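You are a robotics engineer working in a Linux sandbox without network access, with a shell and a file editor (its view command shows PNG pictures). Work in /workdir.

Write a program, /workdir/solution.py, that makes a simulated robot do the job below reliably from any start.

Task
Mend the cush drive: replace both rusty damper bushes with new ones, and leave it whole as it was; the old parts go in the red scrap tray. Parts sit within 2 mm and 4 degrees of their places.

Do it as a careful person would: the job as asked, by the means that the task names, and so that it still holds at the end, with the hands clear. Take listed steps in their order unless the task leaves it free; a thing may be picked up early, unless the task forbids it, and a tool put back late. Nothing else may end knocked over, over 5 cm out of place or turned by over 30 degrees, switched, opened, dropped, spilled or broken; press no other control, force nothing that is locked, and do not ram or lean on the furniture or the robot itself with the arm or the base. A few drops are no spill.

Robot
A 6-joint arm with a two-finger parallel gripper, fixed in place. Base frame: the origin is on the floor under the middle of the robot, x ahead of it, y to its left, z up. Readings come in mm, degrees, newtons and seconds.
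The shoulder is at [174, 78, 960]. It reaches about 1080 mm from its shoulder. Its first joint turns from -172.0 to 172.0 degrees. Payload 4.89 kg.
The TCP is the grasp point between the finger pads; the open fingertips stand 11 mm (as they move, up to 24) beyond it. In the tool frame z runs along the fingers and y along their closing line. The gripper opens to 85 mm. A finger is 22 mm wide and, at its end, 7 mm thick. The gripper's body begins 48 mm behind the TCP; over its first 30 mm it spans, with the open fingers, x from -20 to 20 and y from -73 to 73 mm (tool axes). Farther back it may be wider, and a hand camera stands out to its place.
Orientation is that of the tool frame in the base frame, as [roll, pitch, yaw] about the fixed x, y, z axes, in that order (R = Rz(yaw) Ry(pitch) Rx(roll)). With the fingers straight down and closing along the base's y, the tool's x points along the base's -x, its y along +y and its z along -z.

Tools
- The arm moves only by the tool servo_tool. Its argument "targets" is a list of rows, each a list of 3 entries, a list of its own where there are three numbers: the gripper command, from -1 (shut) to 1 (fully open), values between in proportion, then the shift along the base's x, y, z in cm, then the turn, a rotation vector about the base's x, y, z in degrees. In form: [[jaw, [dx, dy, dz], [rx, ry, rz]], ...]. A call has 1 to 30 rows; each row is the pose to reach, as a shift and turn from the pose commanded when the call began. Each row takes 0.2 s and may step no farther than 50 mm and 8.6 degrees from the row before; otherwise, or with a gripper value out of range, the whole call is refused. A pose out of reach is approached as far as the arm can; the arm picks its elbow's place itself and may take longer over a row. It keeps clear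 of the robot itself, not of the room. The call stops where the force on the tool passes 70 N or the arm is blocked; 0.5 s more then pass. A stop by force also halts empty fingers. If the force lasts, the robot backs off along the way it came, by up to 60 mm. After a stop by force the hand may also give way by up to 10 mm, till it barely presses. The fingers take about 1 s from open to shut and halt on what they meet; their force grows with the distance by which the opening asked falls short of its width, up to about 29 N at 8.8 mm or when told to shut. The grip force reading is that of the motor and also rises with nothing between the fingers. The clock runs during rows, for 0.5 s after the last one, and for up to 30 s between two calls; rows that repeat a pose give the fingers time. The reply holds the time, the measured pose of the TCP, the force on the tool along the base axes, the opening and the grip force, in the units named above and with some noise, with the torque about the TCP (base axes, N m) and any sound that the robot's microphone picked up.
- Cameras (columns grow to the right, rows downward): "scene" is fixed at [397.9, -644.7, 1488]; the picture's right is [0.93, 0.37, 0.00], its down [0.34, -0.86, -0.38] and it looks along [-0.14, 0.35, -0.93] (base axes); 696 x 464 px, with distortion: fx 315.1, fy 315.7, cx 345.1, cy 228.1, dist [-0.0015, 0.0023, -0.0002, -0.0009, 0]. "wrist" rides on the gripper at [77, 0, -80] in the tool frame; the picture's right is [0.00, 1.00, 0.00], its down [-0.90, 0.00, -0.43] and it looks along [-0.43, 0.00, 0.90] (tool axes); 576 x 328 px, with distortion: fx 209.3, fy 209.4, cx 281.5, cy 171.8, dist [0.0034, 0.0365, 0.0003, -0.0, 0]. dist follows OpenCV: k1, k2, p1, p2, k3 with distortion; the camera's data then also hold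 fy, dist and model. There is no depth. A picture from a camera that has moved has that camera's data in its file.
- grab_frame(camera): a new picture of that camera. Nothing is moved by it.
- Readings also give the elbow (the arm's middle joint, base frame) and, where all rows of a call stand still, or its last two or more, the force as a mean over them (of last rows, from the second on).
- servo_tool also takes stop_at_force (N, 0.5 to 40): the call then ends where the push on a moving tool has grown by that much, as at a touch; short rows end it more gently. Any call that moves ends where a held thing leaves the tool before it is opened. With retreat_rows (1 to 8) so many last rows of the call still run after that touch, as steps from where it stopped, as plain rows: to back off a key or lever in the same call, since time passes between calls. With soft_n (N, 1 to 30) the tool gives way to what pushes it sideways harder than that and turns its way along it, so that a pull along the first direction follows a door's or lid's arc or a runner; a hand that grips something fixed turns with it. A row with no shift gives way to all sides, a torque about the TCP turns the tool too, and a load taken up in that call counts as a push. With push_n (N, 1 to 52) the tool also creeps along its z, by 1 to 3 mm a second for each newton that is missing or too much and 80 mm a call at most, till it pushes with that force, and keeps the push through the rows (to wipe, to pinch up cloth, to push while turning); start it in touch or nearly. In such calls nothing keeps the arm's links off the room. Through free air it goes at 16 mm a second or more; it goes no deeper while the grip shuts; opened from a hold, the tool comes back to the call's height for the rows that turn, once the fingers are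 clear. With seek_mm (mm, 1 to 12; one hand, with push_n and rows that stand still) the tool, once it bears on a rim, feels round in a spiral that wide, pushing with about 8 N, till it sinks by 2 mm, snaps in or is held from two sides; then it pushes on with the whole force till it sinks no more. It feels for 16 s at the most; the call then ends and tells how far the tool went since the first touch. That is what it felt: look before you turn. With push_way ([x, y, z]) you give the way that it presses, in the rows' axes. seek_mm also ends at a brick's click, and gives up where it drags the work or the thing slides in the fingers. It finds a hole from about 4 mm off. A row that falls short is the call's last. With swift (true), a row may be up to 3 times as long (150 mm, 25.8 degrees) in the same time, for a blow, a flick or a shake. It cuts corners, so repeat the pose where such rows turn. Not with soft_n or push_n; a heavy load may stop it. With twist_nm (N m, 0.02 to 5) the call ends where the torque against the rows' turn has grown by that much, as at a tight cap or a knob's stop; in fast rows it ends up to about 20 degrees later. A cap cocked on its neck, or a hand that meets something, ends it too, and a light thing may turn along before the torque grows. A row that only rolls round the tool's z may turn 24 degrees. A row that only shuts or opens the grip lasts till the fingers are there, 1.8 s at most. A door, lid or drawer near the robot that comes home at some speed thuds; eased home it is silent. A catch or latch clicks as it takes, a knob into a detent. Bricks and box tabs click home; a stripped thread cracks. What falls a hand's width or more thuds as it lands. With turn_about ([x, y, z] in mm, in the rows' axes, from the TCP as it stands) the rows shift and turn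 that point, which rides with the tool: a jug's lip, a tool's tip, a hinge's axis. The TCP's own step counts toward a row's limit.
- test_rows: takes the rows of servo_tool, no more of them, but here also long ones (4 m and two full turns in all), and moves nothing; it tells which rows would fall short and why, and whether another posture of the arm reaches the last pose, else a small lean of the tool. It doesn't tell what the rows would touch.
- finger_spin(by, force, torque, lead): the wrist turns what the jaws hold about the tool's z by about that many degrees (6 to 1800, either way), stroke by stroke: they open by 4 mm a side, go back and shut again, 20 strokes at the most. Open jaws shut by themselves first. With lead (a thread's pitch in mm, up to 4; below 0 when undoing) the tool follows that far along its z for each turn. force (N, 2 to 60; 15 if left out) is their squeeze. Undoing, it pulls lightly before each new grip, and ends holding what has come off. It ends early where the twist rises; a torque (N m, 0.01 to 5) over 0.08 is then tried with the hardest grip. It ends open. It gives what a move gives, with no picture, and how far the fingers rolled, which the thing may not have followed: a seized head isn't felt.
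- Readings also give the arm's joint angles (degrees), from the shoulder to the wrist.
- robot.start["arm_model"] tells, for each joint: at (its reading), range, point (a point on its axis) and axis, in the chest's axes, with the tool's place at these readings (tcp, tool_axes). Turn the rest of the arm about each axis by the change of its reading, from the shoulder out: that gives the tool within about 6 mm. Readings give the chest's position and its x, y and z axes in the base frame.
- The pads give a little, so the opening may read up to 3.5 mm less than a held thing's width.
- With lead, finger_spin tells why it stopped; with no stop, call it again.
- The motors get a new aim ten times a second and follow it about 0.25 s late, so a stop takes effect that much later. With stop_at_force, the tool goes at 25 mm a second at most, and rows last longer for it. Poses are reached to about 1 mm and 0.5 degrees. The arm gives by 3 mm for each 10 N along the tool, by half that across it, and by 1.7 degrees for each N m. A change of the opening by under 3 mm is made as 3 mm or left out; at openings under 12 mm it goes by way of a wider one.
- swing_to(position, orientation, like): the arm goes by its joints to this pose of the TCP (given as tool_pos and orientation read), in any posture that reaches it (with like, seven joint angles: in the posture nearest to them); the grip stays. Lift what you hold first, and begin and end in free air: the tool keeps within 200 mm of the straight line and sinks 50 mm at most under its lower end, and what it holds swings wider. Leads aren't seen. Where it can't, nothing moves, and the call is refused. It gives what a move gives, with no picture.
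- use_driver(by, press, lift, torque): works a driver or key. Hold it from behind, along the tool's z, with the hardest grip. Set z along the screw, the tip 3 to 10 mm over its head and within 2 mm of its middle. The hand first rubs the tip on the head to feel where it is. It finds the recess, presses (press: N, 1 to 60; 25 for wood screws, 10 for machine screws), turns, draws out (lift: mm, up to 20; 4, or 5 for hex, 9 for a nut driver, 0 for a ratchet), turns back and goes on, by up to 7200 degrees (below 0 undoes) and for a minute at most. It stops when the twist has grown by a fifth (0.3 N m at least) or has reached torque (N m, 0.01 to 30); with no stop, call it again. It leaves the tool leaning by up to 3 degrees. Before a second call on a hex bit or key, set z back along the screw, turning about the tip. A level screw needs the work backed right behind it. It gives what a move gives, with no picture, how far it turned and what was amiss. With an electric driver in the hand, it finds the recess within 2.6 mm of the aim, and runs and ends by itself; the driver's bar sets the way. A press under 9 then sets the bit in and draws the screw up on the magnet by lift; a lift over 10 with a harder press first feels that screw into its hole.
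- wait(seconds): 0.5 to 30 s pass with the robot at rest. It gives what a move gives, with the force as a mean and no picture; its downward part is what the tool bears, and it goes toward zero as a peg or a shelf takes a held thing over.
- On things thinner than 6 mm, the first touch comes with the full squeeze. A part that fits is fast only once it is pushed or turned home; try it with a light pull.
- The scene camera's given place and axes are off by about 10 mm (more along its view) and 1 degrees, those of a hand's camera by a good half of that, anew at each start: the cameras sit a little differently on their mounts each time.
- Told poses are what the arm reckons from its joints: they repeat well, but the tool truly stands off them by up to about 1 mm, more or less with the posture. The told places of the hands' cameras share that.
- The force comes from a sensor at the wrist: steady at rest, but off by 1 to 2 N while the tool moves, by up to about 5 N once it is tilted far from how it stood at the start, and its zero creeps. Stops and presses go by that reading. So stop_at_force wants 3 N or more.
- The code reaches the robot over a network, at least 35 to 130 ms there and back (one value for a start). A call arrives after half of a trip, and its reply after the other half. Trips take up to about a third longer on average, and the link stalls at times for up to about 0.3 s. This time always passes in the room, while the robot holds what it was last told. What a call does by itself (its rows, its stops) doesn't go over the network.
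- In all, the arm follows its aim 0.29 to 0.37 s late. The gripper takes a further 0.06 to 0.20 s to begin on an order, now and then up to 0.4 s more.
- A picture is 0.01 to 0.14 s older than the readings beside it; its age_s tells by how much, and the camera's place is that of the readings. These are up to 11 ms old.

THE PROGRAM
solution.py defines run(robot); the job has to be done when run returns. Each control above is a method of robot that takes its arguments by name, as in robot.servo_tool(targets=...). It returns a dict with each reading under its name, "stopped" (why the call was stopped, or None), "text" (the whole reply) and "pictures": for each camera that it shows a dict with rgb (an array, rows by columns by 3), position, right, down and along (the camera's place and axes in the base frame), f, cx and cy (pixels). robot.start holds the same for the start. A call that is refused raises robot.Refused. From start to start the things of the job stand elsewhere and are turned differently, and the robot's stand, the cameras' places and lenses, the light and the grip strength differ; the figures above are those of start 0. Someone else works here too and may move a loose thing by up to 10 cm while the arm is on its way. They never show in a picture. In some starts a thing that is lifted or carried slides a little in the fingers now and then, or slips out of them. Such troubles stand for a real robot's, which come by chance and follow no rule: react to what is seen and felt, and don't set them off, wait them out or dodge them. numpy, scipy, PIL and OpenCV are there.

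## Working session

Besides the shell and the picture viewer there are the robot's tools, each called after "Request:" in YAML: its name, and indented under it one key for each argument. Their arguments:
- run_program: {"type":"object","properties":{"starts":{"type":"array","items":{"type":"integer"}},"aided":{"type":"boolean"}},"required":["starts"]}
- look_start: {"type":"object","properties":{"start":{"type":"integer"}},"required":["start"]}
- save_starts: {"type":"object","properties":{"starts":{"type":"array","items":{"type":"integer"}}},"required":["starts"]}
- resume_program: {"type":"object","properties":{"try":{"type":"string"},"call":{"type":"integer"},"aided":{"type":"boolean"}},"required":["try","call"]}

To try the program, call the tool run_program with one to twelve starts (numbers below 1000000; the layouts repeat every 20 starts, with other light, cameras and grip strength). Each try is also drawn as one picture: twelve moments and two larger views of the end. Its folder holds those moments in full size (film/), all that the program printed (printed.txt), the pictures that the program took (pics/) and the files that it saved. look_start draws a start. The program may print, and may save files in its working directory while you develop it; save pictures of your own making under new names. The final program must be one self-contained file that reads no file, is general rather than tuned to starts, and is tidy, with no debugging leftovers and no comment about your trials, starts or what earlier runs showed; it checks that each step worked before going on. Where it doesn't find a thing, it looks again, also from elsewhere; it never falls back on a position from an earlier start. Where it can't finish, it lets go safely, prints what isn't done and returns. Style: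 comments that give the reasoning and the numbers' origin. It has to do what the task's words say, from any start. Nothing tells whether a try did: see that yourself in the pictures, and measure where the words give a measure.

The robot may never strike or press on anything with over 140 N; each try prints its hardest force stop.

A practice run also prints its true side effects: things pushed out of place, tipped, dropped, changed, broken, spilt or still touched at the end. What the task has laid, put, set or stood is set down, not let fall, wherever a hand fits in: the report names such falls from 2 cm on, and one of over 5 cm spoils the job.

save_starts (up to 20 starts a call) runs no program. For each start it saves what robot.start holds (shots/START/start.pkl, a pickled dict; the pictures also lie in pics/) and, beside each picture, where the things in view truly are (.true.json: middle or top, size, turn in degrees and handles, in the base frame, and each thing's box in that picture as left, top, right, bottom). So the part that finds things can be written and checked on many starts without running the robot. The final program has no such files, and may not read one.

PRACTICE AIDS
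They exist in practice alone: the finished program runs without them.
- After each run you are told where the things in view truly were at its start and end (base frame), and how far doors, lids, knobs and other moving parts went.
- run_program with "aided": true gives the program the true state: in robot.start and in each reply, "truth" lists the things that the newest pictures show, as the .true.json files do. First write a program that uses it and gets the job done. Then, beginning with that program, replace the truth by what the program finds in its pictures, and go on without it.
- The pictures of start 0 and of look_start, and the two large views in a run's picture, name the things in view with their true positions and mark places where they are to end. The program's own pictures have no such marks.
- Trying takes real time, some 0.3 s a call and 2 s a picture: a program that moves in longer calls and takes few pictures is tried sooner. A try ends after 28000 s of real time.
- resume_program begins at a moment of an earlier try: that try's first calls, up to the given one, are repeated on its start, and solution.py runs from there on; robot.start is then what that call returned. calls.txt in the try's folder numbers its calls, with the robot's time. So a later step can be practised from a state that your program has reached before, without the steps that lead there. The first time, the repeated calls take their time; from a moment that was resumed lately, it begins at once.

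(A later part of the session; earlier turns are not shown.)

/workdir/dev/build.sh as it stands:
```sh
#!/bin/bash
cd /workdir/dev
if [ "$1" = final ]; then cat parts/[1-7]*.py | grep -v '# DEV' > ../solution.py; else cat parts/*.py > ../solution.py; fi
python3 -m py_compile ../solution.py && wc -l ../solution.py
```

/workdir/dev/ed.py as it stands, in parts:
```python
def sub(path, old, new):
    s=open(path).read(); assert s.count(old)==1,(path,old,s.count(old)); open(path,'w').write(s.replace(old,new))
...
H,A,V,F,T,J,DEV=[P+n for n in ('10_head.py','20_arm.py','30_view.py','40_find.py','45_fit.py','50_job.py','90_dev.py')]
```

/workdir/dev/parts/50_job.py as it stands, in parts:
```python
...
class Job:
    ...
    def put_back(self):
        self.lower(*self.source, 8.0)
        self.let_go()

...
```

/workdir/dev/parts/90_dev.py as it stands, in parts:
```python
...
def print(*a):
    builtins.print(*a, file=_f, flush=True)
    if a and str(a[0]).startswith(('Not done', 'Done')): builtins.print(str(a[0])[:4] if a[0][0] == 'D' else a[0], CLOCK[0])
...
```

```bash
cd /workdir && cat dev/parts/30_view.py dev/parts/40_find.py
```

```text
# ------------------------------------------------------------------------------ the cameras

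def lens(picture, points):
    """Pixels of points given in the camera's axes (OpenCV's distortion model)."""
    depth = np.maximum(points[..., 2], 1.0)
    x, y = np.clip(points[..., 0] / depth, -3, 3), np.clip(points[..., 1] / depth, -3, 3)
    k1, k2, p1, p2, k3 = picture.get("dist", np.zeros(5))
    r2 = x * x + y * y
    gain = 1 + r2 * (k1 + r2 * (k2 + r2 * k3))
    u = x * gain + 2 * p1 * x * y + p2 * (r2 + 2 * x * x)
    v = y * gain + p1 * (r2 + 2 * y * y) + 2 * p2 * x * y
    return np.stack([picture["f"] * u + picture["cx"],
                     picture.get("fy", picture["f"]) * v + picture["cy"]], -1)


def told_axes(picture):
    return Rotation.from_matrix(np.column_stack(
        [picture["right"], picture["down"], picture["along"]])).as_matrix()


def box(xs, ys, zs):
    return np.array([[x, y, z] for x in xs for y in ys for z in zs], float)


class Mount:
    """The hand camera's place on the tool: the told one plus a correction (shift, turn)."""

    def __init__(self, picture, tool_pos, tool_axes):
        self.told_pos = tool_axes.T @ (picture["position"] - tool_pos)
        self.told_axes = tool_axes.T @ told_axes(picture)
        self.correction = np.zeros(6)

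    def pose(self, tool_pos, tool_axes):
        return (tool_pos + tool_axes @ (self.told_pos + self.correction[:3]),
                tool_axes @ turn(self.correction[3:]) @ self.told_axes)


class View:
    """A picture with its camera's pose. A hand-camera view follows later mount corrections.

    Colours are judged by red = ln(R/G) and yellow = ln(G/B), which shade doesn't change. The
    light's cast adds a constant to each; `cast` takes it off again.
    """

    def __init__(self, picture, cast=(0.0, 0.0), mount=None, tool=None, opening=85.0, laden=False):
        self.picture, self.mount, self.tool = picture, mount, tool
        rgb = picture["rgb"].astype(np.float32)
        self.grey = rgb.mean(2)
        logs = np.log(cv2.GaussianBlur(rgb, (0, 0), 0.8) + 6.0)
        self.light = logs.mean(2)
        self.red = logs[..., 0] - logs[..., 1] - np.float32(cast[0])
        self.yellow = logs[..., 1] - logs[..., 2] - np.float32(cast[1])
        self.clear = np.ones(self.grey.shape, np.uint8)
        self.clear[[0, 1, -2, -1]] = self.clear[:, [0, 1, -2, -1]] = 0
        if mount:
            self.hide_hand(opening, laden)

    def pose(self):
        if self.mount:
            return self.mount.pose(*self.tool)
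        return np.array(self.picture["position"], float), told_axes(self.picture)

    def hide_hand(self, opening, laden):
        """Mask the fingers, their links and a held bush, each as a slightly generous block."""
        half, tip = opening / 2, tip_reach(opening)
        blocks = [box((-18, 18), (-18, 18), (tip - 14, tip + 24))] if laden else []
        for side in (-1, 1):
            pad = box((-13, 13), (side * (half - 1.5), side * (half + 9)), (tip + 2,))
            knuckle = box((-14, 14), (side * (half - 1), side * (half + 15)), (tip - 39,))
            link = box((-15, 15), (side * max(half - 14, 12), side * 66), (-58,))
            blocks += [np.vstack([pad, knuckle]), np.vstack([knuckle, link])]
        for block in blocks:
            pixels = self.project(self.tool[0] + block @ self.tool[1].T)
            cv2.fillConvexPoly(self.clear, cv2.convexHull(np.round(pixels).astype(np.int32)), 0)

    def project(self, points):
        pos, axes = self.pose()
        return lens(self.picture, (np.asarray(points, float) - pos) @ axes)

    def lookup(self, points):
        """A function that reads any layer of the picture at these points, and which are seen."""
        pixels = self.project(points).astype(np.float32)
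        grid = pixels.reshape(-1, pixels.shape[-2], 2)

        def read(layer, mode=cv2.INTER_LINEAR):
            border = cv2.BORDER_CONSTANT if layer is self.clear else cv2.BORDER_REPLICATE
            return cv2.remap(layer, grid, None, mode, borderMode=border).reshape(pixels.shape[:-1])

        return read, read(self.clear, cv2.INTER_NEAREST) > 0


def level_grid(centre, half, cell, axes=np.eye(3)):
    """Points of a square patch of plane; its columns run along x and its rows along y."""
    ticks = np.arange(-round(half / cell), round(half / cell) + 1) * cell
    x, y = np.meshgrid(ticks, ticks)
    return centre + x[..., None] * axes[:, 0] + y[..., None] * axes[:, 1]


def correlate(image, kernel):
    return cv2.filter2D(image.astype(np.float32), -1, kernel.astype(np.float32),
                        borderType=cv2.BORDER_CONSTANT)


def peak(score):
    return np.unravel_index(np.argmax(score), score.shape)


def peaks(score, grid, least, spacing, most=8):
    """(score, point) of each maximum over `least`, the highest first."""
    score, found = score.copy(), []
    while score.max() > least and len(found) < most:
        found.append((float(score.max()), grid[peak(score)]))
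        score[np.linalg.norm(grid - found[-1][1], axis=-1) < spacing] = least
    return found


def colour_cast(picture):
    """The cast that brings the green bench top to its own colour, red -0.115 and yellow 0.115."""
    view = View(picture)
    green, warm = (view.yellow - view.red) / 2, (view.yellow + view.red) / 2
    bench = (abs(green - 0.12) < 0.04) & (abs(warm) < 0.17) & (view.grey > 50)
    if bench.sum() < 2000:
        return 0.0, 0.0
    return np.median(view.red[bench]) + 0.115, np.median(view.yellow[bench]) - 0.115


# ------------------------------------------------------------------------- finding the parts

def find_sprocket(view, around, half, heights):
    """Best match of a level yellow annulus, grey inside, of the sprocket's size. The size sets
    the height, and rules out the smaller sprockets printed on the leaflet.
    Returns (contrast, centre); the real one scores over 0.25."""
    cell = 4.0
    radius = np.linalg.norm(level_grid(np.zeros(3), 96, cell), axis=-1)
    zones = [(radius > 52) & (radius < 69), radius < 28, (radius > 77) & (radius < 92)]
    best = (-1.0, None)
    for z in heights:
        grid = level_grid(at_height(around, z), half, cell)
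        read, seen = view.lookup(grid)
        colour = np.clip(read(view.yellow), 0.0, 0.7) * seen
        shares = [correlate(seen, zone / zone.sum()) for zone in zones]
        ring, inside, outside = (correlate(colour, zone / zone.sum()) / np.maximum(share, 0.01)
                                 for zone, share in zip(zones, shares))
        score = (ring - np.maximum(inside, outside) - 0.3 * (inside + outside)) * (shares[0] > 0.6)
        if score.max() > best[0]:
            best = (float(score.max()), grid[peak(score)])
    return best


def ring_scores(view, grid, edges):
    """For each grid point, the share of gradients round it that point the way they would on these
    edges, whatever their strength. The true centre scores 0.45 to 0.85, other things under 0.4."""
    cell = np.linalg.norm(grid[0, 1] - grid[0, 0])
    read, seen = view.lookup(grid)
    smooth = cv2.GaussianBlur(read(view.grey), (0, 0), 0.5 / cell)
    dy, dx = np.gradient(np.log(smooth + 8.0), cell)
    weight = seen / (np.hypot(dx, dy) + 0.06)
    x, y, _ = np.moveaxis(level_grid(np.zeros(3), edges[-1][0] + 2.0, cell), -1, 0)
    radius = np.hypot(x, y) + 1e-6
    kernel = sum(sign * np.exp(-(radius - r) ** 2 / 0.5) for r, sign in edges)
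    kernel /= abs(kernel).sum() * radius
    return correlate(dx * weight, kernel * x) + correlate(dy * weight, kernel * y)


def find_rings(view, guess, edges, search, axis=UP):
    """Centre of concentric edges on the plane through `guess`, to about 0.1 pixel, or None."""
    axes = tilted(axis)
    grid = level_grid(guess, search + edges[-1][0] + 2.0, 0.5, axes)
    score = ring_scores(view, grid, edges) * (np.linalg.norm(grid - guess, axis=-1) <= search)
    centre = grid[peak(score)]
    # Refined by the edges along 48 spokes, and circles through them that shed outliers. Blur widens
    # thin rings, so each circle gets a radius of its own.
    spokes = np.array([heading(a) for a in np.arange(0, 360, 7.5)])
    along = np.arange(-2.0, 2.01, 0.1)
    for _ in range(2):
        terms, found, valid = [], [], []
        for own, (r, sign) in zip(np.eye(len(edges)), edges):
            read, seen = view.lookup(centre + (spokes @ axes.T)[:, None] * (r + along)[:, None])
            slope = sign * ndimage.gaussian_filter1d(read(view.grey, cv2.INTER_CUBIC), 3.0, order=1,
                                                     mode="nearest")
            crest = np.clip(slope - 0.6 * slope.max(1, keepdims=True), 0.0, None) + 1e-9
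            found.append(crest @ along / crest.sum(1))
            valid.append(seen.all(1) & (slope.max(1) > 0.15))
            terms.append(np.column_stack([spokes[:, :2], np.tile(own, (len(spokes), 1))]))
        terms, found, valid = np.vstack(terms), np.concatenate(found), np.concatenate(valid)
        weight = valid.astype(float)
        for _ in range(6):
            fit = np.linalg.lstsq(terms * weight[:, None], found * weight, rcond=None)[0]
            miss = terms @ fit - found
            weight = valid / np.hypot(1.0, miss / 0.2)
        centre = centre + axes[:, :2] @ fit[:2]
    QUALITY.append((round(float(score.max()), 2), round(float(np.mean(valid & (abs(miss) < 0.5))), 2), fit[2:].round(2).tolist()))  # DEV
    return centre if score.max() > 0.38 and np.mean(valid & (abs(miss) < 0.5)) > 0.5 else None


def carrier_turn(views, boss):
    """Direction of a pin (they repeat every 90 degrees), from the bolt heads over the pins: the
    four gaps in the yellow."""
    angles = np.arange(0.0, 360.0, 1.0)
    spokes = np.array([heading(a) for a in angles])
    radii = POCKET_CIRCLE + np.arange(-5.0, 5.1, 1.0)
    grey = np.zeros(len(angles))
    for view in views:
        read, seen = view.lookup(boss - (DISC_DROP - 2.0) * UP + spokes[:, None] * radii[:, None])
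        grey += (np.clip((0.5 - read(view.yellow)) / 0.3, 0, 1) * seen).mean(1)
    return float(np.degrees(np.angle(grey @ np.exp(4j * np.radians(angles)))) / 4)


def bare_bench(view):
    """Pixels that show the bench top: its green (grey things have none, the wooden bench is much
    warmer), and about as bright as their surroundings."""
    green = cv2.GaussianBlur((view.yellow - view.red) / 2, (0, 0), 1.0)
    warm = cv2.GaussianBlur((view.yellow + view.red) / 2, (0, 0), 1.0)
    bare = ((abs(green - 0.125) < 0.055) & (abs(warm) < 0.1)).astype(np.float32)
    for _ in range(2):
        around = (cv2.GaussianBlur(view.light * bare, (0, 0), 7.0)
                  / np.maximum(cv2.GaussianBlur(bare, (0, 0), 7.0), 1e-3))
        bare *= abs(view.light - around) < 0.17
    return bare


def tray_red(view):
    """The tray is far redder (0.65 and more) than rust and has none of its yellow."""
    return ((view.red > 0.4) & (view.yellow < 0.25)).astype(np.float32)


def rust_brown(view):
    """Rust has red 0.25 and yellow 0.2; steel and rubber have neither, wood is the yellower."""
    return ((view.red > 0.14) & (view.red < 0.5) & (view.yellow > 0.11)
            & (view.yellow < view.red + 0.03) & (view.yellow > 0.5 * view.red)).astype(np.float32)


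def rusty_share(view, top):
    """How much of a bush's top face at this place is rust."""
    spokes = np.array([heading(a) for a in range(0, 360, 10)])
    read, seen = view.lookup(top + spokes[:, None] * np.arange(9.0, 14.1)[:, None])
    return float((read(rust_brown(view)) * seen).sum() / max(seen.sum(), 1))


def find_rust(views, around, half):
    """Bush-sized rust-coloured spots on the level of `around`."""
    cell = 2.0
    grid = level_grid(around, half, cell)
    total, count = overlay(views, rust_brown, grid)
    disc = np.linalg.norm(level_grid(np.zeros(3), BUSH_R, cell), axis=-1) <= BUSH_R
    score = correlate(total / np.maximum(count, 1), disc / disc.sum())
    QUALITY.append(('rust', [round(s, 2) for s, _ in peaks(score, grid, 0.2, 28)]))  # DEV
    return [place for _, place in peaks(score, grid, 0.45, 28)]


def find_bushes(views, z):
    """Tops of sound bushes at the height `z`, the clearest first."""
    found = []
    for view in views:
        grid = level_grid(at_height(view.tool[0], z), 300, 0.75)
        found += peaks(ring_scores(view, grid, BUSH_EDGES), grid, 0.4, 25)
    tops = []
    for _, top in sorted(found, key=lambda pair: -pair[0]):
        if all(apart(top, other) > 25 for other in tops):
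            tops.append(top)
            QUALITY.append(('bush', top.round().tolist(), round(_, 2)))  # DEV
    return tops


def overlay(views, layer, grid):
    """Over the views that see each grid point: the sum of a layer's values, and their number."""
    total, count = np.zeros(grid.shape[:2]), np.zeros(grid.shape[:2])
    for view in views:
        read, seen = view.lookup(grid)
        total += read(layer(view)) * seen
        count += seen
    return total, count


def find_tray(views, around, half, drive):
    """Best match of a red square at the height of the tray's rim: (centre, turn), or None.
    The drive's own dark red base plate is left out."""
    cell = 3.0
    grid = level_grid(around + TRAY_RIM * UP * 0.8, half, cell)
    total, count = overlay(views, tray_red, grid)
    red = (2 * total - count) / np.maximum(count, 1)
    red[np.linalg.norm((grid - drive)[..., :2], axis=-1) < 100] = -1.0
    patch = level_grid(np.zeros(3), 105, cell)
    best = (0.0, None)
    for angle in np.arange(0, 90, 3.0):
        out = np.maximum(abs(patch @ heading(angle)), abs(patch @ heading(angle + 90)))
        inside, border = out < TRAY_SIDE / 2, (out >= TRAY_SIDE / 2) & (out < TRAY_SIDE / 2 + 12)
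        score = correlate(red, (inside * 1.0 - border) / (inside.sum() + border.sum()))
        if score.max() > best[0]:
            best = (score.max(), (at_height(grid[peak(score)], around[2]), angle))
    QUALITY.append(('tray', round(float(best[0]), 2)))  # DEV
    return best[1] if best[0] > 0.5 else None


class BenchMap:
    """What a few views tell about the bench round the drive, as a grid seen from above."""

    CELL = 3.0

    def __init__(self, views, drive):
        self.views, self.drive = views, drive
        self.grid = level_grid(drive, 640, self.CELL)
        # A spot is free if any view shows the bench there. Specks are stains.
        total, _ = overlay(views, bare_bench, self.grid)
        taken = ndimage.binary_opening(total < 0.5, np.ones((3, 3)))
        labels, count = ndimage.label(taken)
        sizes = np.bincount(labels.ravel()) * self.CELL ** 2
        self.free = ~taken | (sizes[labels] < 250)
        # The bench is the convex outline of the large free area next to the drive.
        labels, count = ndimage.label(ndimage.binary_opening(self.free, np.ones((5, 5))))
        near = np.bincount(labels[self.distance(drive) < 250], minlength=count + 1)
        near[0] = 0
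        cells = np.argwhere(np.isin(labels, np.flatnonzero(near >= 0.2 * max(near.max(), 1))))
        top = np.zeros(self.free.shape, np.uint8)
        if len(cells):
            cv2.fillConvexPoly(top, cv2.convexHull(cells[:, ::-1].astype(np.int32)), 1)
        self.top = top > 0

    def distance(self, point):
        return np.linalg.norm((self.grid - point)[..., :2], axis=-1)

    def room(self, allowed):
        """For each cell, the distance to the nearest one that isn't allowed."""
        return ndimage.distance_transform_edt(allowed) * self.CELL

    def holds(self, cells, point):
        return bool(cells[peak(-self.distance(point))])
```

```bash
cd /workdir && cat dev/parts/45_fit.py dev/parts/90_dev.py dev/ed.py dev/lib.py dev/s.sh
```

```text
def silhouette(view, centre, axis, radius, height):
    """The pixels that a cylinder covers, as a mask."""
    frame = tilted(axis)
    circle = np.array([heading(a) for a in range(0, 360, 15)]) @ frame.T * radius
    rims = centre + np.vstack([circle + axis * height / 2, circle - axis * height / 2])
    mask = np.zeros(view.grey.shape, np.uint8)
    corners = cv2.convexHull(np.round(view.project(rims) * 16).astype(np.int32))
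    return cv2.fillConvexPoly(mask, corners, 1, shift=4)


def fit_cylinder(views, layers, starts, radius, height):
    """The cylinder whose silhouettes take in the most of the layers, which are +1 on the thing,
    -1 off it and 0 where that can't be told. `starts` are (centre, axis) pairs to try from.
    Returns (mean of the layers inside, centre, axis)."""

    def pose(x):
        return x[:3], turn([x[3], x[4], 0.0]) @ UP

    def cost(x):
        masks = [silhouette(view, *pose(x), radius, height) for view in views]
        return -sum(cv2.mean(layer, mask)[0] * cv2.countNonZero(mask)
                    for layer, mask in zip(layers, masks))

    def refine(x, steps):
        simplex = np.vstack([x, x + np.diag([5.0, 5.0, 5.0, 15.0, 15.0])])
        return minimize(cost, x, method="Nelder-Mead",
                        options={"initial_simplex": simplex, "maxfev": steps, "xatol": 0.2})

    fits = [refine(np.concatenate([centre, lean_of(axis)[:2]]), 80) for centre, axis in starts]
    best = refine(min(fits, key=lambda fit: fit.fun).x, 300)
    area = sum(silhouette(view, *pose(best.x), radius, height).sum() for view in views)
    return (-best.fun / max(area, 1), *pose(best.x))


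def cross_rays(views, points):
    """The point nearest to the lines of sight from each view through its point."""
    across, total = np.zeros((3, 3)), np.zeros(3)
    for view, point in zip(views, points):
        ray = point - view.pose()[0]
        drop = np.eye(3) - np.outer(ray, ray) / (ray @ ray)
        across, total = across + drop, total + drop @ point
    return np.linalg.solve(across, total)


def fit_carrier(views, sprocket):
    """The top of the carrier's boss and its axis, from three views round the sprocket, or None.
    The sprocket's outline gives the tilt to about 3 degrees, so less than 6 counts as level."""
    layers = [np.clip((view.yellow - 0.42) / 0.15, -1, 1) * view.clear for view in views]
    _, centre, axis = fit_cylinder(views, layers, [(sprocket, UP)], DISC_R - 4.0, 6.0)
    boss = centre + (DISC_DROP + 5.0) * axis
    QUALITY.append(('fit', round(_, 2), boss.round(1).tolist(), round(tilt_of(axis), 1)))  # DEV
    if tilt_of(axis) < 6.0:
        axis = UP
    for search in (12.0, 3.0):
        rings = [(view, find_rings(view, boss, BOSS_EDGES, search, axis)) for view in views]
        rings = [(view, ring) for view, ring in rings if ring is not None]
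        if len(rings) < 2:
            return None
        boss = cross_rays(*zip(*rings))
    return boss, axis




# DEV logging wrapper
import pickle, sys, traceback
QUALITY = []
DROP = None
SEED = 0
import builtins
_f = open('dev.txt', 'w')
def print(*a):
    builtins.print(*a, file=_f, flush=True)
    if a and str(a[0]).startswith(('Not done', 'Done')): builtins.print(str(a[0])[:4] if a[0][0] == 'D' else a[0], CLOCK[0])
LOG = []
_look = Job.look
def _logged(self, *a, **k):
    v = _look(self, *a, **k)
    tag = sys._getframe(1).f_code.co_name
    LOG.append(dict(tag=tag, pic=v.picture, p=self.arm.pos.copy(), R=self.arm.axes.copy(), opening=self.arm.opening,
                    held=self.arm.holding, laden=bool(k.get('laden')), corr=self.mount.correction.copy(), truth=TRUTH[0]))
    if QUALITY: print('   q', QUALITY); QUALITY.clear()
    print(f'[view {len(LOG)-1} {tag} call {CALLS[0]}]')
    return v
Job.look = _logged
CLOCK = [0]; TRUTH = [None]; CALLS = [0]; JOB = []
_init = Job.__init__
def _init2(self, robot): _init(self, robot); JOB.append(self)
Job.__init__ = _init2
class _Spy:
    def __init__(s, robot):
        s.r = robot; s.start = robot.start; s.Refused = robot.Refused
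        s.dropped = s.was = False; s.carry = -1
        rng = np.random.default_rng(int(abs(np.sum(robot.start['pictures']['wrist']['position']) * 1000 + robot.start['pictures']['wrist']['f'] * 100)) + SEED)
        if DROP: s.plan = (rng.choice(DROP[0]), rng.choice(DROP[1]), rng.uniform(*DROP[2]))
    def grab_frame(s, **k):
        rep = s.r.grab_frame(**k); CALLS[0] += 1; TRUTH[0] = rep.get('truth'); return rep
    def servo_tool(s, **k):
        drop = False
        if DROP and JOB and JOB[0].arm.holding and not s.dropped:
            arm = JOB[0].arm
            if not s.was: s.carry += 1; s.rows = 0
            rows = k['targets']; last = np.array(rows[-1][1]) * 10
            kind = 'across' if np.hypot(*last[:2]) > 40 else 'up' if last[2] > 20 else 'down' if last[2] < -20 else ''
            if s.carry == s.plan[0] and kind == s.plan[1]:
                n = int(s.plan[2] * len(rows)); jaw = (arm.holding + 9) / 42.5 - 1
                k = dict(targets=rows[:n] + [[jaw] + r[1:] for r in rows[n:n + 3]]); drop = s.dropped = True
                print('DROP', s.plan)
        s.was = bool(JOB and JOB[0].arm.holding)
        rep = s.r.servo_tool(**k); CALLS[0] += 1
        if drop: rep = dict(rep, stopped='the held thing left the tool; the commanded pose is now the measured one'); JOB[0].arm.jaw = JOB[0].arm.holding + 9
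        o = {a: b for a, b in k.items() if a != 'targets'}
        f = sys._getframe(1); names = []
        while f and len(names) < 9: names.append(f.f_code.co_name); f = f.f_back
        who = [n for n in names if n not in ('send', 'travel', 'go', 'approach', 'stay', 'feel', 'rise', 'creep')][0]
        print(f" {CALLS[0]} {who} n={len(k['targets'])} {o or ''} p={rep['tool_pos']} o={rep['orientation']} F={rep['contact_force']} w={rep['opening']} g={rep['grip_force']} {(rep['stopped'] or '')[:60]} {rep.get('sound','')}{[l for l in rep['text'].splitlines() if 'sound' in l or 'heard' in l] or ''}")
        if 'left the tool' in (rep['stopped'] or ''): builtins.print('SLIP', who, JOB[0].arm.holding, 'call', CALLS[0], (np.array(rep['tool_pos']) - JOB[0].drive).round(), 'from', (JOB[0].source[0] - JOB[0].drive).round())
        CLOCK[0] = rep['clock']
        return rep
    def __getattr__(s, n):
        def call(**k): CALLS[0] += 1; return getattr(s.r, n)(**k)
        return call
_run = run
def run(robot):
    try:
        _run(_Spy(robot))
    finally:
        if QUALITY: print('   q', QUALITY)
        j = JOB[0]
        state = {k: v for k, v in j.__dict__.items() if k not in ('robot', 'arm', 'map', 'mount') and not callable(v)}
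        state = {k: v for k, v in state.items() if isinstance(v, (np.ndarray, float, int, tuple, type(None))) or k in ('spares', 'pockets')}
        pickle.dump(dict(log=LOG, start=robot.start, state=state, told=(j.mount.told_pos, j.mount.told_axes), corr=j.mount.correction), open('log.pkl', 'wb'))
def aftermath(job):
    arm = job.arm; arm.holding = None
    if job.drive is None: return
    arm.open(85); arm.stay(5); at = arm.aim.copy(); arm.rise(job.drive[2] + 290)
    v = job.look_down_on(at, job.drive[2] + 290)
    for t in TRUTH[0] or []:
        if 'bush' in t['name'] or 'carrier' in t['name']:
            d = np.array(t['centre']) - job.drive
            if not (t['tilt'] < 3 and (abs(d[2] - 67) < 2 or abs(d[2] - 19) < 2)): builtins.print(t['name'], d.round(), 'r', np.hypot(*d[:2]).round(), 'tilt', t['tilt'])
    easy = arm.easy_yaw(at)
    for spin in (-70, 70, 0):
        axes = pointing_down(easy + spin)
        arm.go(arm.within_reach(job.above(at, 215)), axes); job.look()
BIAS = 2.2
_ease = Job.ease_in
def _biased(self, top, axes, entry, enough):
    if BIAS:
        rng = np.random.default_rng(int(abs(self.drive[0]) * 1000) + CALLS[0])
        off = BIAS * heading(rng.uniform(0, 360)); yaw = rng.choice([-2, 2]) if entry > 30 else 0
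        print('bias', off.round(1), yaw); top = top + off; axes = turn(yaw * UP) @ axes
    return _ease(self, top, axes, entry, enough)
Job.ease_in = _biased
def sub(path, old, new):
    s=open(path).read(); assert s.count(old)==1,(path,old,s.count(old)); open(path,'w').write(s.replace(old,new))
def between(path,a,b,new):
    s=open(path).read(); assert s.count(a)==1,(a,s.count(a)); i=s.index(a); j=s.index(b,i) if b else len(s); open(path,'w').write(s[:i]+new+s[j:])
P='/workdir/dev/parts/'
H,A,V,F,T,J,DEV=[P+n for n in ('10_head.py','20_arm.py','30_view.py','40_find.py','45_fit.py','50_job.py','90_dev.py')]
import pickle,json,time,sys,glob,os
QUALITY=[]
for f in sorted(glob.glob('/workdir/dev/parts/[1-7]*.py')): exec(compile(open(f).read(),f,'exec'))
from mont import mont
def load(run,dz=0):
    D=pickle.load(open(f'/workdir/runs/{run}/log.pkl','rb')); L=D['log']
    m=Mount.__new__(Mount); m.told_pos,m.told_axes=D['told']; m.correction=D['corr'].copy(); m.correction[2]+=dz
    V=[View(e['pic'],D['state']['cast'],m,(e['p'],e['R']),e['opening'],e.get('laden',e['held']==32)) for e in L]
    return D,L,V,m
def bgr(v): return v.picture['rgb'][:,:,::-1].copy()
def ortho(v,c,half,cell,axes=np.eye(3)):
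    read,seen=v.lookup(level_grid(np.asarray(c,float),half,cell,axes))
    return np.dstack([read(np.ascontiguousarray(v.picture['rgb'][:,:,k]),cv2.INTER_CUBIC) for k in (2,1,0)])
#!/bin/bash
cd /workdir; for r in runs/$1_*; do echo -n "${r#runs/}: "; grep -E "^(${2:-ease|pressed|lower|felt|carrier|park|bias|Not})" $r/dev.txt | sed -E 's/([0-9]\.[0-9])[0-9]+/\1/g; s/ +/ /g; s/ True/T/; s/ False/F/; s/^ease //' | tr '\n' ';'; echo; done
```

```bash
cd /workdir && cat dev/parts/50_job.py
```

```text
# ---------------------------------------------------------------------------------- the job

def square_reach(square, points):
    """How far out from the middle of a square (centre, turn) points lie, along its sides."""
    centre, angle = square
    offset = points - centre
    return np.maximum(abs(offset @ heading(angle)), abs(offset @ heading(angle + 90)))


class Job:
    def __init__(self, robot):
        self.robot, self.arm = robot, Arm(robot)
        wrist = robot.start["pictures"]["wrist"]
        self.mount = Mount(wrist, self.arm.pos, self.arm.axes)
        self.cast = colour_cast(wrist)
        self.drive = None         # the axle's foot, at the height of the bench top
        self.pins = None          # direction of the first pocket
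        self.map = None
        self.stops = []           # places from above which the whole bench is seen
        self.tray = None          # its centre and turn
        self.spares = []          # where new bushes were last seen
        self.carrier = None       # top of the boss while the carrier lies on the bench
        self.held = None          # top of the held part, in the tool's axes
        self.source = None        # where that top was, and the tool's axes, when it was gripped

    # ---- getting about, and looking

    def above(self, point, height):
        """The spot `height` over the bench top at this place."""
        return at_height(point, self.drive[2] + height)

    def cross_to(self, point, axes):
        """Up, across and only then down, to the crossing height over `point`."""
        arm = self.arm
        z = max(self.drive[2] + CROSSING, point[2] + 60.0)
        arm.rise(z)
        if arm.aim[2] > z + 10.0:
            arm.approach(arm.within_reach(at_height(point, arm.aim[2])), axes)
        arm.approach(arm.within_reach(at_height(point, z)), axes, 20.0 if arm.holding else 30.0)

    def look(self, laden=False):
        arm = self.arm
        picture = self.robot.grab_frame(camera="wrist")["pictures"]["wrist"]
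        return View(picture, self.cast, self.mount, (arm.pos, arm.axes), arm.opening, laden)

    def look_down_on(self, point, z, spin=0.0):
        """A wide view from the TCP height `z`. The camera looks 25 degrees forward and the fingers
        hide the picture's lower part, so the tool stands a little short of the point."""
        arm = self.arm
        yaw = arm.easy_yaw(point) + spin
        arm.rise(z, 30.0)
        arm.open(85)
        stand = arm.within_reach(at_height(point + 40 * heading(yaw), z))
        arm.approach(stand, pointing_down(yaw), 45.0)
        return self.look()

    def look_round(self, point):
        """Three views from different sides, to place something of unknown height."""
        views = []
        for spin in (-70, 0, 70):
            self.cross_to(point + 50 * UP, pointing_down(self.arm.easy_yaw(point) + spin))
            self.arm.open(85)
            views.append(self.look())
        return views

    # ---- finding the drive, and with it the camera's true place on the hand

    def find_drive(self):
        """The sprocket's centre to about 10 mm."""
        arm = self.arm
        heights = arm.base[2] + np.arange(-260.0, 20.0, 20.0)
        scene = self.robot.start["pictures"]["scene"]
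        contrast, seen = find_sprocket(View(scene, colour_cast(scene)), arm.base, 1000, heights)
        # If the fixed camera doesn't show it, the hand looks round the robot.
        start = bearing(arm.pos - arm.base)
        sweep = sorted(range(-120, 121, 40), key=lambda angle: abs(angle - start))
        guesses = [seen] if contrast > 0.25 else []
        guesses += [arm.base + 620 * heading(angle) for angle in sweep]
        for guess in guesses:
            # The leaflets on the benches reach to about 50 over the shoulder; the tips stay above.
            picture = self.look_down_on(guess, arm.base[2] + 100.0).picture
            self.cast = colour_cast(picture)
            view = View(picture, self.cast, self.mount, (arm.pos, arm.axes))
            contrast, seen = find_sprocket(view, guess, 350, heights)
            if contrast > 0.25:
                view = self.look_down_on(seen, seen[2] + 200)
                contrast, seen = find_sprocket(view, seen, 150, seen[2] + np.arange(-45, 46, 5))
                if contrast > 0.25:
                    return seen
        raise GiveUp("the cush drive wasn't found")

    def adjust(self, views, boss, height_error):
        """Fit the camera's mount and the boss's place to its sightings from all `views`."""
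        for search in (22.0, 3.0):
            rings = [(view, find_rings(view, boss, BOSS_EDGES, search)) for view in views]
            sightings = [(view, view.project(ring)) for view, ring in rings if ring is not None]
            if len(sightings) < 6:
                return None
            level = boss[2]

            def misses(x):
                # Weights: 0.2 pixel a sighting; the mount is told to about 5 mm and 0.6 degrees.
                self.mount.correction = x[:6]
                off = [(view.project(x[6:]) - pixel) / 0.2 for view, pixel in sightings]
                return np.concatenate(off + [x[:3] / 5, x[3:6] / 0.6, [(x[8] - level) / height_error]])

            fit = least_squares(misses, np.concatenate([self.mount.correction, boss]),
                                loss="soft_l1", f_scale=2.0)
            self.mount.correction, boss = fit.x[:6], fit.x[6:]
            print('adjust', len(sightings), fit.x.round(2).tolist(), np.std(fit.fun[:-7]).round(2))  # DEV
        return boss

    def measure_drive(self):
        """Sight the boss from all round, which also shows how the camera sits on the hand. With
        the tool upright the pictures can't tell the camera's height from the boss's, so the
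        fingertips then feel for the sprocket."""
        arm = self.arm
        for _ in range(2):
            boss, views = self.find_drive() + DISC_DROP * UP, []
            for spin, back, side, up in ((0, 0, 0, 120), (-80, 0, -50, 95), (-80, 0, 0, 55),
                                         (0, -60, 0, 60), (80, 0, 0, 55), (80, 0, 50, 95),
                                         (40, 10, 0, 110), (0, 0, 0, 50)):
                axes = pointing_down(arm.easy_yaw(boss) + spin)
                arm.approach(arm.within_reach(boss + axes @ [back, side, -up]), axes)
                views.append(self.look())
                if len(views) == 1:
                    heights = boss[2] - DISC_DROP + np.arange(-21, 22, 3)
                    boss = find_sprocket(views[0], boss, 120, heights)[1] + DISC_DROP * UP
            boss = self.adjust(views, boss, 30.0)
            if boss is None:
                continue
            self.pins = carrier_turn(views, boss)
            felt = self.touch_carrier(boss, self.carrier_axes(boss, UP, self.pins), 25.0)
            arm.rise(arm.aim[2] + 45)
            if felt is not None:
                self.mount.correction[2] -= felt - boss[2]
                boss = self.adjust(views, at_height(boss, felt), 0.1)
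                if boss is not None:
                    self.drive = boss - BOSS_SEATED * UP
                    return
        raise GiveUp("the carrier's boss can't be made out")

    # ---- the bench

    def sweep(self, spin):
        """Views from above, going on to wherever most of the bench is still far from one."""
        arm = self.arm
        views, self.stops = [], [self.drive]
        disc = np.linalg.norm(level_grid(np.zeros(3), 150, BenchMap.CELL), axis=-1) < 150
        while len(views) < min(len(self.stops), 7):
            views.append(self.look_down_on(self.stops[-1], self.drive[2] + OVERVIEW, spin))
            bench = BenchMap(views, self.drive)
            wanted = ((bench.room(~(bench.free & bench.top)) < 20) & (bench.distance(self.drive) < 540)
                      & (bench.distance(arm.base) < arm.reach(self.drive[2] + 60)))
            for stop in self.stops:
                wanted &= bench.distance(stop) > 150
            gain = correlate(wanted, disc / disc.sum()) * wanted
            if gain.max() > 0.15:
                self.stops.append(bench.grid[peak(gain)])
        return views

    def survey(self, spares_wanted):
        """Map the bench and find the tray and the new bushes, from other sides too if need be."""
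        views = []
        for spin in (0, 80, -80):
            views += self.sweep(spin)
            bench = BenchMap(views, self.drive)
            self.tray = find_tray(views, self.drive, 620, self.drive)
            self.spares = [top for top in find_bushes(views, self.drive[2] + BUSH_H)
                           if bench.holds(bench.top, top) and self.may_be_spare(top)]
            if self.tray and len(self.spares) >= spares_wanted:
                break
        self.map = self.map or bench
        if not self.tray:
            raise GiveUp("the scrap tray wasn't found")

    def may_be_spare(self, top):
        """Within reach, and not a ring on the drive or the carrier."""
        arm = self.arm
        return (apart(top, arm.base) < arm.reach(top[2] + 36) + 10 and apart(top, self.drive) > HUB_R
                and (self.carrier is None or apart(top, self.carrier) > DISC_R))

    def parking_place(self, avoid):
        """The nearest roomy spot for the carrier. Its pins need bench under them; its sprocket
        may hang over the bench's edge, but must leave the fingers room round the new bushes."""
        bench, arm = self.map, self.arm
        taken = bench.top & ~bench.free
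        taken |= square_reach(self.tray, bench.grid) < TRAY_SIDE / 2 + 6
        taken |= square_reach((self.drive, self.pins + 45), bench.grid) < HUB_R + 4
        room = np.minimum(bench.room(~taken) - DISC_R, bench.room(bench.top) - POCKET_CIRCLE - 22)
        for place in self.spares + avoid:
            room = np.minimum(room, bench.distance(place) - DISC_R - BUSH_R - 12)
        out = bench.distance(arm.base)
        room[out > arm.reach(self.drive[2] + CROSSING) - 5] = -1e3
        # Beyond the drive stand the leaflets, so going farther out costs extra.
        score = (np.minimum(room, 25.0) + 20.0 * np.minimum(room - 3.0, 0.0)
                 - bench.distance(self.drive) / 25.0
                 - np.maximum(out - apart(self.drive, arm.base) - 60, 0) / 8.0)
        # Parallax makes things look wider on the map than they are: 10 of overlap is still room.
        score[room < -10.0] = -1e4
        for _, place in peaks(score, bench.grid, -1e3, 20.0, 25):
            # A little to spare, because at its very limit the arm may or may not get there.
            beyond = place + 10.0 * heading(bearing(place - self.drive))
            if arm.can_reach(self.above(beyond, CROSSING)):
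                print('park', place.round(), room[peak(-bench.distance(place))].round())  # DEV
                return place
        raise GiveUp("there is no room for the carrier on the bench")

    # ---- gripping and setting down

    def close_on(self, top, width, edges=None, axis=UP):
        """With the fingers round its place: grip the part if it is still there, and note how it
        sits in the hand. Where it has rings, they are looked for before and after."""
        arm = self.arm
        opening = arm.jaw

        def sight():
            return find_rings(self.look(), top, edges, 4.0, axis) if edges else top

        if sight() is not None and arm.shut_on(width):
            seen = sight()
            if seen is not None:
                self.held, self.source = arm.axes.T @ (seen - arm.pos), (seen, arm.aim_axes)
                return True
        arm.open(opening)
        return False

    def lower(self, top, axes, force):
        """Carry the held part over to where its top belongs, and lower it till it bears.
        Returns how far the hand stands too high: by an obstacle, or by the part's having slid."""
        arm = self.arm
        seat = top - axes @ self.held
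        self.cross_to(seat, axes)
        arm.go(seat + 55 * UP, axes, 15.0)
        arm.feel(seat - 8 * UP, force)
        print('lower', (arm.pos - seat).round(1))  # DEV
        return arm.pos[2] - seat[2]

    def ease_in(self, top, axes, entry, enough):
        """Ease the held part into its hole, toward where its top is at `top`. It meets the hole's
        mouth `entry` above that, and is in once it is no more than `enough` above."""
        arm = self.arm
        goal = top - axes @ self.held
        self.cross_to(goal, axes)
        # It may have slid down in the fingers, by as much as they hold.
        arm.go(goal + (entry + 16.0) * UP, axes, 15.0)
        arm.travel(goal + (entry + 1.5) * UP, axes, 0.4, stop_at_force=3.0)
        lowest, stalls = arm.pos[2], 0
        while stalls < 16:
            stopped = arm.creep(goal[2])
            print('ease', (arm.pos - goal).round(1), stopped)  # DEV
            if arm.pos[2] < goal[2] + enough:
                return True
            stalls = 0 if arm.pos[2] < lowest - 1.0 else stalls + 1
            lowest = min(lowest, arm.pos[2])
            if stopped:
                # On the chamfer, 1.8 wide, each touch brings it nearer. If touches gain nothing it
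                # stands on the flat rim, and places round the goal are tried.
                spot = arm.pos
                if stalls > 2 and stalls % 2:
                    spot = goal + (1.0 + 0.1 * stalls) * heading(69.0 * stalls)
                arm.travel(at_height(spot, arm.pos[2] + 1.5), axes, 2.5)
        return False

    def let_go(self):
        arm = self.arm
        arm.open(arm.opening + 14)
        arm.rise(self.drive[2] + CROSSING)

    def put_back(self):
        self.lower(*self.source, 8.0)
        self.let_go()

    # ---- the carrier

    def carrier_axes(self, boss, axis, pins):
        """The easiest yaw at which the fingers come down between the bolt heads; if the carrier
        leans, the one at which they meet its sprocket at the same height."""
        easy = self.arm.easy_yaw(boss)
        if tilt_of(axis):
            return pointing_down(easy + wrap(bearing(axis) - easy, 180.0))
        return pointing_down(easy + wrap(pins + 45 - easy, 90.0))

    def touch_carrier(self, boss, axes, doubt):
        """Touch the sprocket on both sides of the boss. Returns the height of the boss's top."""
        arm = self.arm
        touch = boss + (tip_reach(55) - DISC_DROP) * UP
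        arm.open(55)
        arm.go(touch + (doubt + 25) * UP, axes)
        if arm.feel(touch - doubt * UP, 4.0):
            return arm.pos[2] - tip_reach(arm.opening) + DISC_DROP
        return None

    def locate_carrier(self, around):
        """The carrier as it lies now: the top of its boss, its axis and the direction of a pin."""
        heights = self.drive[2] + np.arange(30.0, 141.0, 10.0)
        for place in [around, around] + self.stops:
            view = self.look_down_on(place, self.drive[2] + OVERVIEW)
            contrast, sprocket = find_sprocket(view, place, 320, heights)
            if contrast > 0.25:
                views = self.look_round(sprocket)
                pose = fit_carrier(views, sprocket)
                if pose:
                    # Of the four alike pins, the one nearest to where the first one was.
                    pins = self.pins + wrap(carrier_turn(views, pose[0]) - self.pins, 90.0)
                    print('carrier', (pose[0] - self.drive).round(1), tilt_of(pose[1]), pins - self.pins)  # DEV
                    return (*pose, pins)
        raise GiveUp("the carrier wasn't found with its boss upward")

    def grip_carrier(self, boss, axis, pins):
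        arm = self.arm
        middle = boss - DISC_DROP / 2 * (axis - UP)
        axes = self.carrier_axes(boss, axis, pins)
        self.cross_to(middle, axes)
        felt = self.touch_carrier(middle, axes, 8.0)
        # A touch as high as the boss's top means that it is no longer between the fingers.
        if felt is None or felt > boss[2] + 12.0:
            return False
        # As they shut, the tips reach on by 2.
        arm.go(arm.aim + 2.0 * UP)
        return self.close_on(boss if tilt_of(axis) else at_height(boss, felt), 2 * BOSS_R, BOSS_EDGES, axis)

    def park_carrier(self):
        """Set the held carrier on the bench; elsewhere, if it meets something on the way down."""
        arm, avoid = self.arm, []
        arm.rise(self.drive[2] + CROSSING, 8.0)
        for _ in range(3):
            place = self.parking_place(avoid)
            if self.lower(self.above(place, CARRIER_H), arm.aim_axes, 10.0) < 26.0:
                self.let_go()
                return
            avoid.append(place)
        raise GiveUp("the carrier can't be set down on the bench")

    def take_off_carrier(self):
        pose = (self.above(self.drive, BOSS_SEATED), UP, self.pins)
        for _ in range(6):
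            parked = False
            try:
                if self.grip_carrier(*pose):
                    self.park_carrier()
                    parked = True
            except Slipped:
                self.let_go()
            boss, axis, _ = pose = self.locate_carrier(self.arm.aim)
            if parked and not tilt_of(axis) and boss[2] - self.drive[2] < CARRIER_H + 10.0:
                self.carrier = boss
                return
        raise GiveUp("the carrier wouldn't stay in the fingers")

    def carrier_is_home(self, boss, axis, pins):
        """Within half of what the task allows, the height by touch, after a press if it is proud."""
        arm = self.arm
        seat = self.above(self.drive, BOSS_SEATED)
        if tilt_of(axis) or apart(boss, seat) > 1.5 or abs(pins - self.pins) > 3 or boss[2] > seat[2] + 15:
            return False
        axes = self.carrier_axes(seat, UP, pins)
        self.cross_to(seat, axes)
        felt = self.touch_carrier(seat, axes, 5.0)
        if felt is not None and felt > seat[2] + 1.0:
            arm.feel(arm.aim - 20 * UP, 25.0)
            felt = self.touch_carrier(seat, axes, 5.0)
        arm.rise(self.drive[2] + CROSSING)
        print('felt', None if felt is None else felt - seat[2])  # DEV
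        return felt is not None and abs(felt - seat[2]) < 1.2

    def put_on_carrier(self):
        arm = self.arm
        pose = self.locate_carrier(self.carrier)
        for _ in range(6):
            boss, axis, pins = pose
            try:
                if self.grip_carrier(*pose):
                    arm.rise(self.drive[2] + CROSSING, 8.0)
                    axes = turn((self.pins - pins) * UP) @ arm.aim_axes
                    # The axle enters 39 over the seat, the pins enter the bushes 21 over it.
                    seat = self.above(self.drive, BOSS_SEATED)
                    if not tilt_of(axis) and self.ease_in(seat, axes, 39.0, 16.0):
                        arm.feel(arm.aim - 22 * UP, 10.0)
                        self.let_go()
                    else:
                        self.park_carrier()
            except Slipped:
                self.let_go()
            pose = self.locate_carrier(arm.aim)
            if self.carrier_is_home(*pose):
                return
        raise GiveUp("the carrier wouldn't go home")

    # ---- the bushes

    def pocket(self, index):
        """The top of a bush that is home in this pocket."""
        return self.above(self.drive + POCKET_CIRCLE * heading(self.pins + 90 * index), BUSH_SEATED)

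    def pocket_axes(self, index):
        """The fingers close along the pockets' circle, where the axle leaves them room."""
        easy = self.arm.easy_yaw(self.drive)
        return pointing_down(easy + wrap(self.pins + 90 * index - easy, 180.0))

    def inspect(self):
        """What each pocket holds. The camera stands nearly over the axle, which then hides none."""
        arm = self.arm
        axes = pointing_down(arm.easy_yaw(self.drive))
        self.cross_to(self.drive - 50 * axes[:, 0], axes)
        arm.open(85)
        view = self.look()
        states = ["rusty" if rusty_share(view, top) > 0.4
                  else "empty" if find_rings(view, top, BUSH_EDGES, 3.0) is None else "sound"
                  for top in map(self.pocket, range(4))]
        print(states)  # DEV
        return states

    def grip_bush(self, top, axes, depth, edges=None):
        arm = self.arm
        arm.open(48)
        arm.go(top + 36 * UP, axes)
        met = arm.feel(top + (tip_reach(2 * BUSH_R) - depth) * UP, 5.0)
        return not met and self.close_on(top, 2 * BUSH_R, edges)

    def grip_in_pocket(self, index):
        top, axes = self.pocket(index), self.pocket_axes(index)
        self.cross_to(top, axes)
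        return self.grip_bush(top, axes, OLD_GRIP)

    def look_in_tray(self):
        """Find the tray afresh. Returns the places of the rusty bushes in it."""
        arm = self.arm
        for spin in (0, 70, -70):
            centre = self.tray[0]
            axes = pointing_down(arm.easy_yaw(centre) + spin)
            self.cross_to(centre - 20 * axes[:, 0], axes)
            view = self.look(laden=bool(arm.holding))
            tray = find_tray([view], centre, 200, self.drive)
            if tray:
                self.tray = tray
                spots = find_rust([view], self.above(tray[0], TRAY_FLOOR + BUSH_H - 3), 90)
                return [spot for spot in spots if square_reach(tray, spot) < TRAY_SIDE / 2 - 8]
        raise GiveUp("the scrap tray is no longer found")

    def scrap(self):
        """Stand the held bush in the tray, away from what is in it already."""
        arm = self.arm
        for _ in range(3):
            inside = self.look_in_tray()
            centre = self.tray[0]
            easy = arm.easy_yaw(centre)
            away = bearing(centre - inside[0]) if inside else easy + 180
            top = self.above(centre + 24 * heading(away), TRAY_FLOOR + BUSH_H)
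            # It can have slid by the depth of the grip; on the rim it would stand 22 high.
            if self.lower(top, pointing_down(easy + wrap(away - easy, 180.0)), 4.0) < 16.0:
                self.let_go()
                return
        raise GiveUp("the old bush can't be set down in the tray")

    def bench_yaw(self, place):
        """The yaw nearest the easy one that keeps the hand clear of the known things."""
        easy = self.arm.easy_yaw(place)
        # Posts as (place, radius, height); the tray counts as a ring of posts along its rim.
        posts = [(self.drive, HUB_R + 4, BUSH_SEATED), (self.drive, 8.0, AXLE_TOP),
                 (self.carrier, DISC_R, CARRIER_H - DISC_DROP), (self.carrier, BOSS_R, CARRIER_H)]
        posts += [(other, BUSH_R, BUSH_H) for other in self.spares if apart(other, place) > 25]
        centre, angle = self.tray
        for side in range(0, 360, 90):
            posts += [(centre + TRAY_SIDE / 2 * heading(angle + side) + t * heading(angle + side + 90),
                       3.0, TRAY_RIM) for t in range(-60, 61, 15)]
        # The hand's outline, heights from the bench: tips, knuckles, body and camera.
        hand = np.vstack([box((-11, 11), (-33, 33), (9,)), box((-14, 14), (-45, 45), (42,)),
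                          box((-20, 20), (-73, 73), (72,)), box((60, 100), (-25, 25), (92,))])

        def merit(yaw):
            points = place + hand[:, :1] * heading(yaw) + hand[:, 1:2] * heading(yaw + 90)
            gap = min(max(apart(point, at) - radius, z - height)
                      for point, z in zip(points, hand[:, 2]) for at, radius, height in posts)
            return min(gap, 15.0) - abs(yaw - easy) / 30

        return max(easy + np.arange(-120, 121, 15), key=merit)

    def take_spare(self):
        """Grip the first of the new bushes. It may have been moved, so it is sought afresh, first
        widely and then from close by. One that isn't found is struck from the list."""
        arm = self.arm
        for _ in range(4):
            last = self.spares.pop(0)
            self.cross_to(last, pointing_down(arm.easy_yaw(last)))
            arm.open(85)
            tops = [top for top in find_bushes([self.look()], last[2])
                    if apart(top, last) < 150 and self.may_be_spare(top)]
            if not tops:
                return False
            top = min(tops, key=lambda top: apart(top, last))
            self.spares = [top] + [other for other in self.spares if apart(other, top) > 25]
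            axes = pointing_down(self.bench_yaw(top))
            self.cross_to(top, axes)
            arm.approach(arm.within_reach(top + 60 * UP))
            top = find_rings(self.look(), top, BUSH_EDGES, 8.0)
            if top is not None and self.grip_bush(top, axes, NEW_GRIP, BUSH_EDGES):
                return True
        return False

    def press_bush(self, index):
        """Press on the bush in a pocket with the fingertips. Returns how much too high it then
        stands, or None if there is none."""
        arm = self.arm
        touch = self.pocket(index) + tip_reach(20) * UP
        arm.rise(touch[2] + 40)
        arm.open(20)
        arm.go(touch + 40 * UP, self.pocket_axes(index))
        if not arm.feel(touch - 4 * UP, 4.0):
            return None
        if arm.pos[2] > touch[2] + 1.0:
            arm.feel(touch - 6 * UP, 15.0)
            arm.go(arm.aim + 8 * UP)
            arm.feel(touch - 4 * UP, 4.0)
        print('pressed', arm.pos[2] - touch[2])  # DEV
        return arm.pos[2] - touch[2]

    def fit(self, index):
        """Put the held bush into an empty pocket. The fingers bring it in till their tips are
        just over the hub, and it slips the rest of the way, about 9, by its own weight."""
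        arm = self.arm
        source, entry = self.source, BUSH_H - NEW_GRIP - 1.0
        top = at_height(self.pocket(index), self.drive[2] + POCKET_RIM + BUSH_H - entry)
        if not self.ease_in(top, self.pocket_axes(index), entry, entry - 5.0):
            self.put_back()
            return
        arm.creep(top[2] + tip_reach(2 * BUSH_R) - NEW_GRIP)
        arm.open(46)
        proud = self.press_bush(index)
        if proud is not None and proud < 1.5:
            self.spares.pop(0)
        elif proud is not None and self.grip_in_pocket(index):
            # It has jammed askew. Set down on the bench, it rights itself.
            self.source = source
            self.put_back()

    def swap_bushes(self):
        arm = self.arm
        states = self.inspect()
        old = 4 - states.count("sound")
        for _ in range(16):
            try:
                if "rusty" in states:
                    if self.grip_in_pocket(states.index("rusty")):
                        self.scrap()
                elif len(self.look_in_tray()) < old:
                    raise GiveUp("an old bush is missing")
                elif "empty" in states:
                    if not self.spares:
                        self.survey(1)
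                    if not self.spares:
                        raise GiveUp("no new bush was found")
                    if self.take_spare():
                        self.fit(states.index("empty"))
                else:
                    return
            except Slipped:
                self.let_go()
            states = self.inspect()
        raise GiveUp("the bushes kept going amiss")


def run(robot):
    job = Job(robot)
    steps = [("finding the drive", job.measure_drive),
             ("finding the tray and the new bushes", lambda: job.survey(2)),
             ("taking off the sprocket carrier", job.take_off_carrier),
             ("changing the bushes", job.swap_bushes),
             ("putting the carrier back on", job.put_on_carrier)]
    try:
        while steps:
            steps[0][1]()
            steps.pop(0)
        print("Done: both bushes are changed and the carrier is home.")
    except (GiveUp, robot.Refused) as why:
        print(f"Not done: {', '.join(name for name, _ in steps)}; {why}.")
        if job.arm.holding:
            job.put_back()
```

```bash
cd /workdir/dev && python3 - <<'E'
from ed import *
sub(DEV,'BIAS = 2.2','BIAS = 0')
sub(J,'''        if job.arm.holding:
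            job.put_back()''','''        job.withdraw()''')
sub(J,'''    # ---- the carrier

''','''    def withdraw(self):
        """After giving up: whatever is still held goes back where it came from."""
        try:
            if self.arm.holding:
                self.put_back()
        except (GiveUp, Slipped, self.robot.Refused):
            print("The last part couldn't be put back.")

    # ---- the carrier

''')
E
cp -r parts parts_v2; ./build.sh final
```

```text
1199 ../solution.py
```

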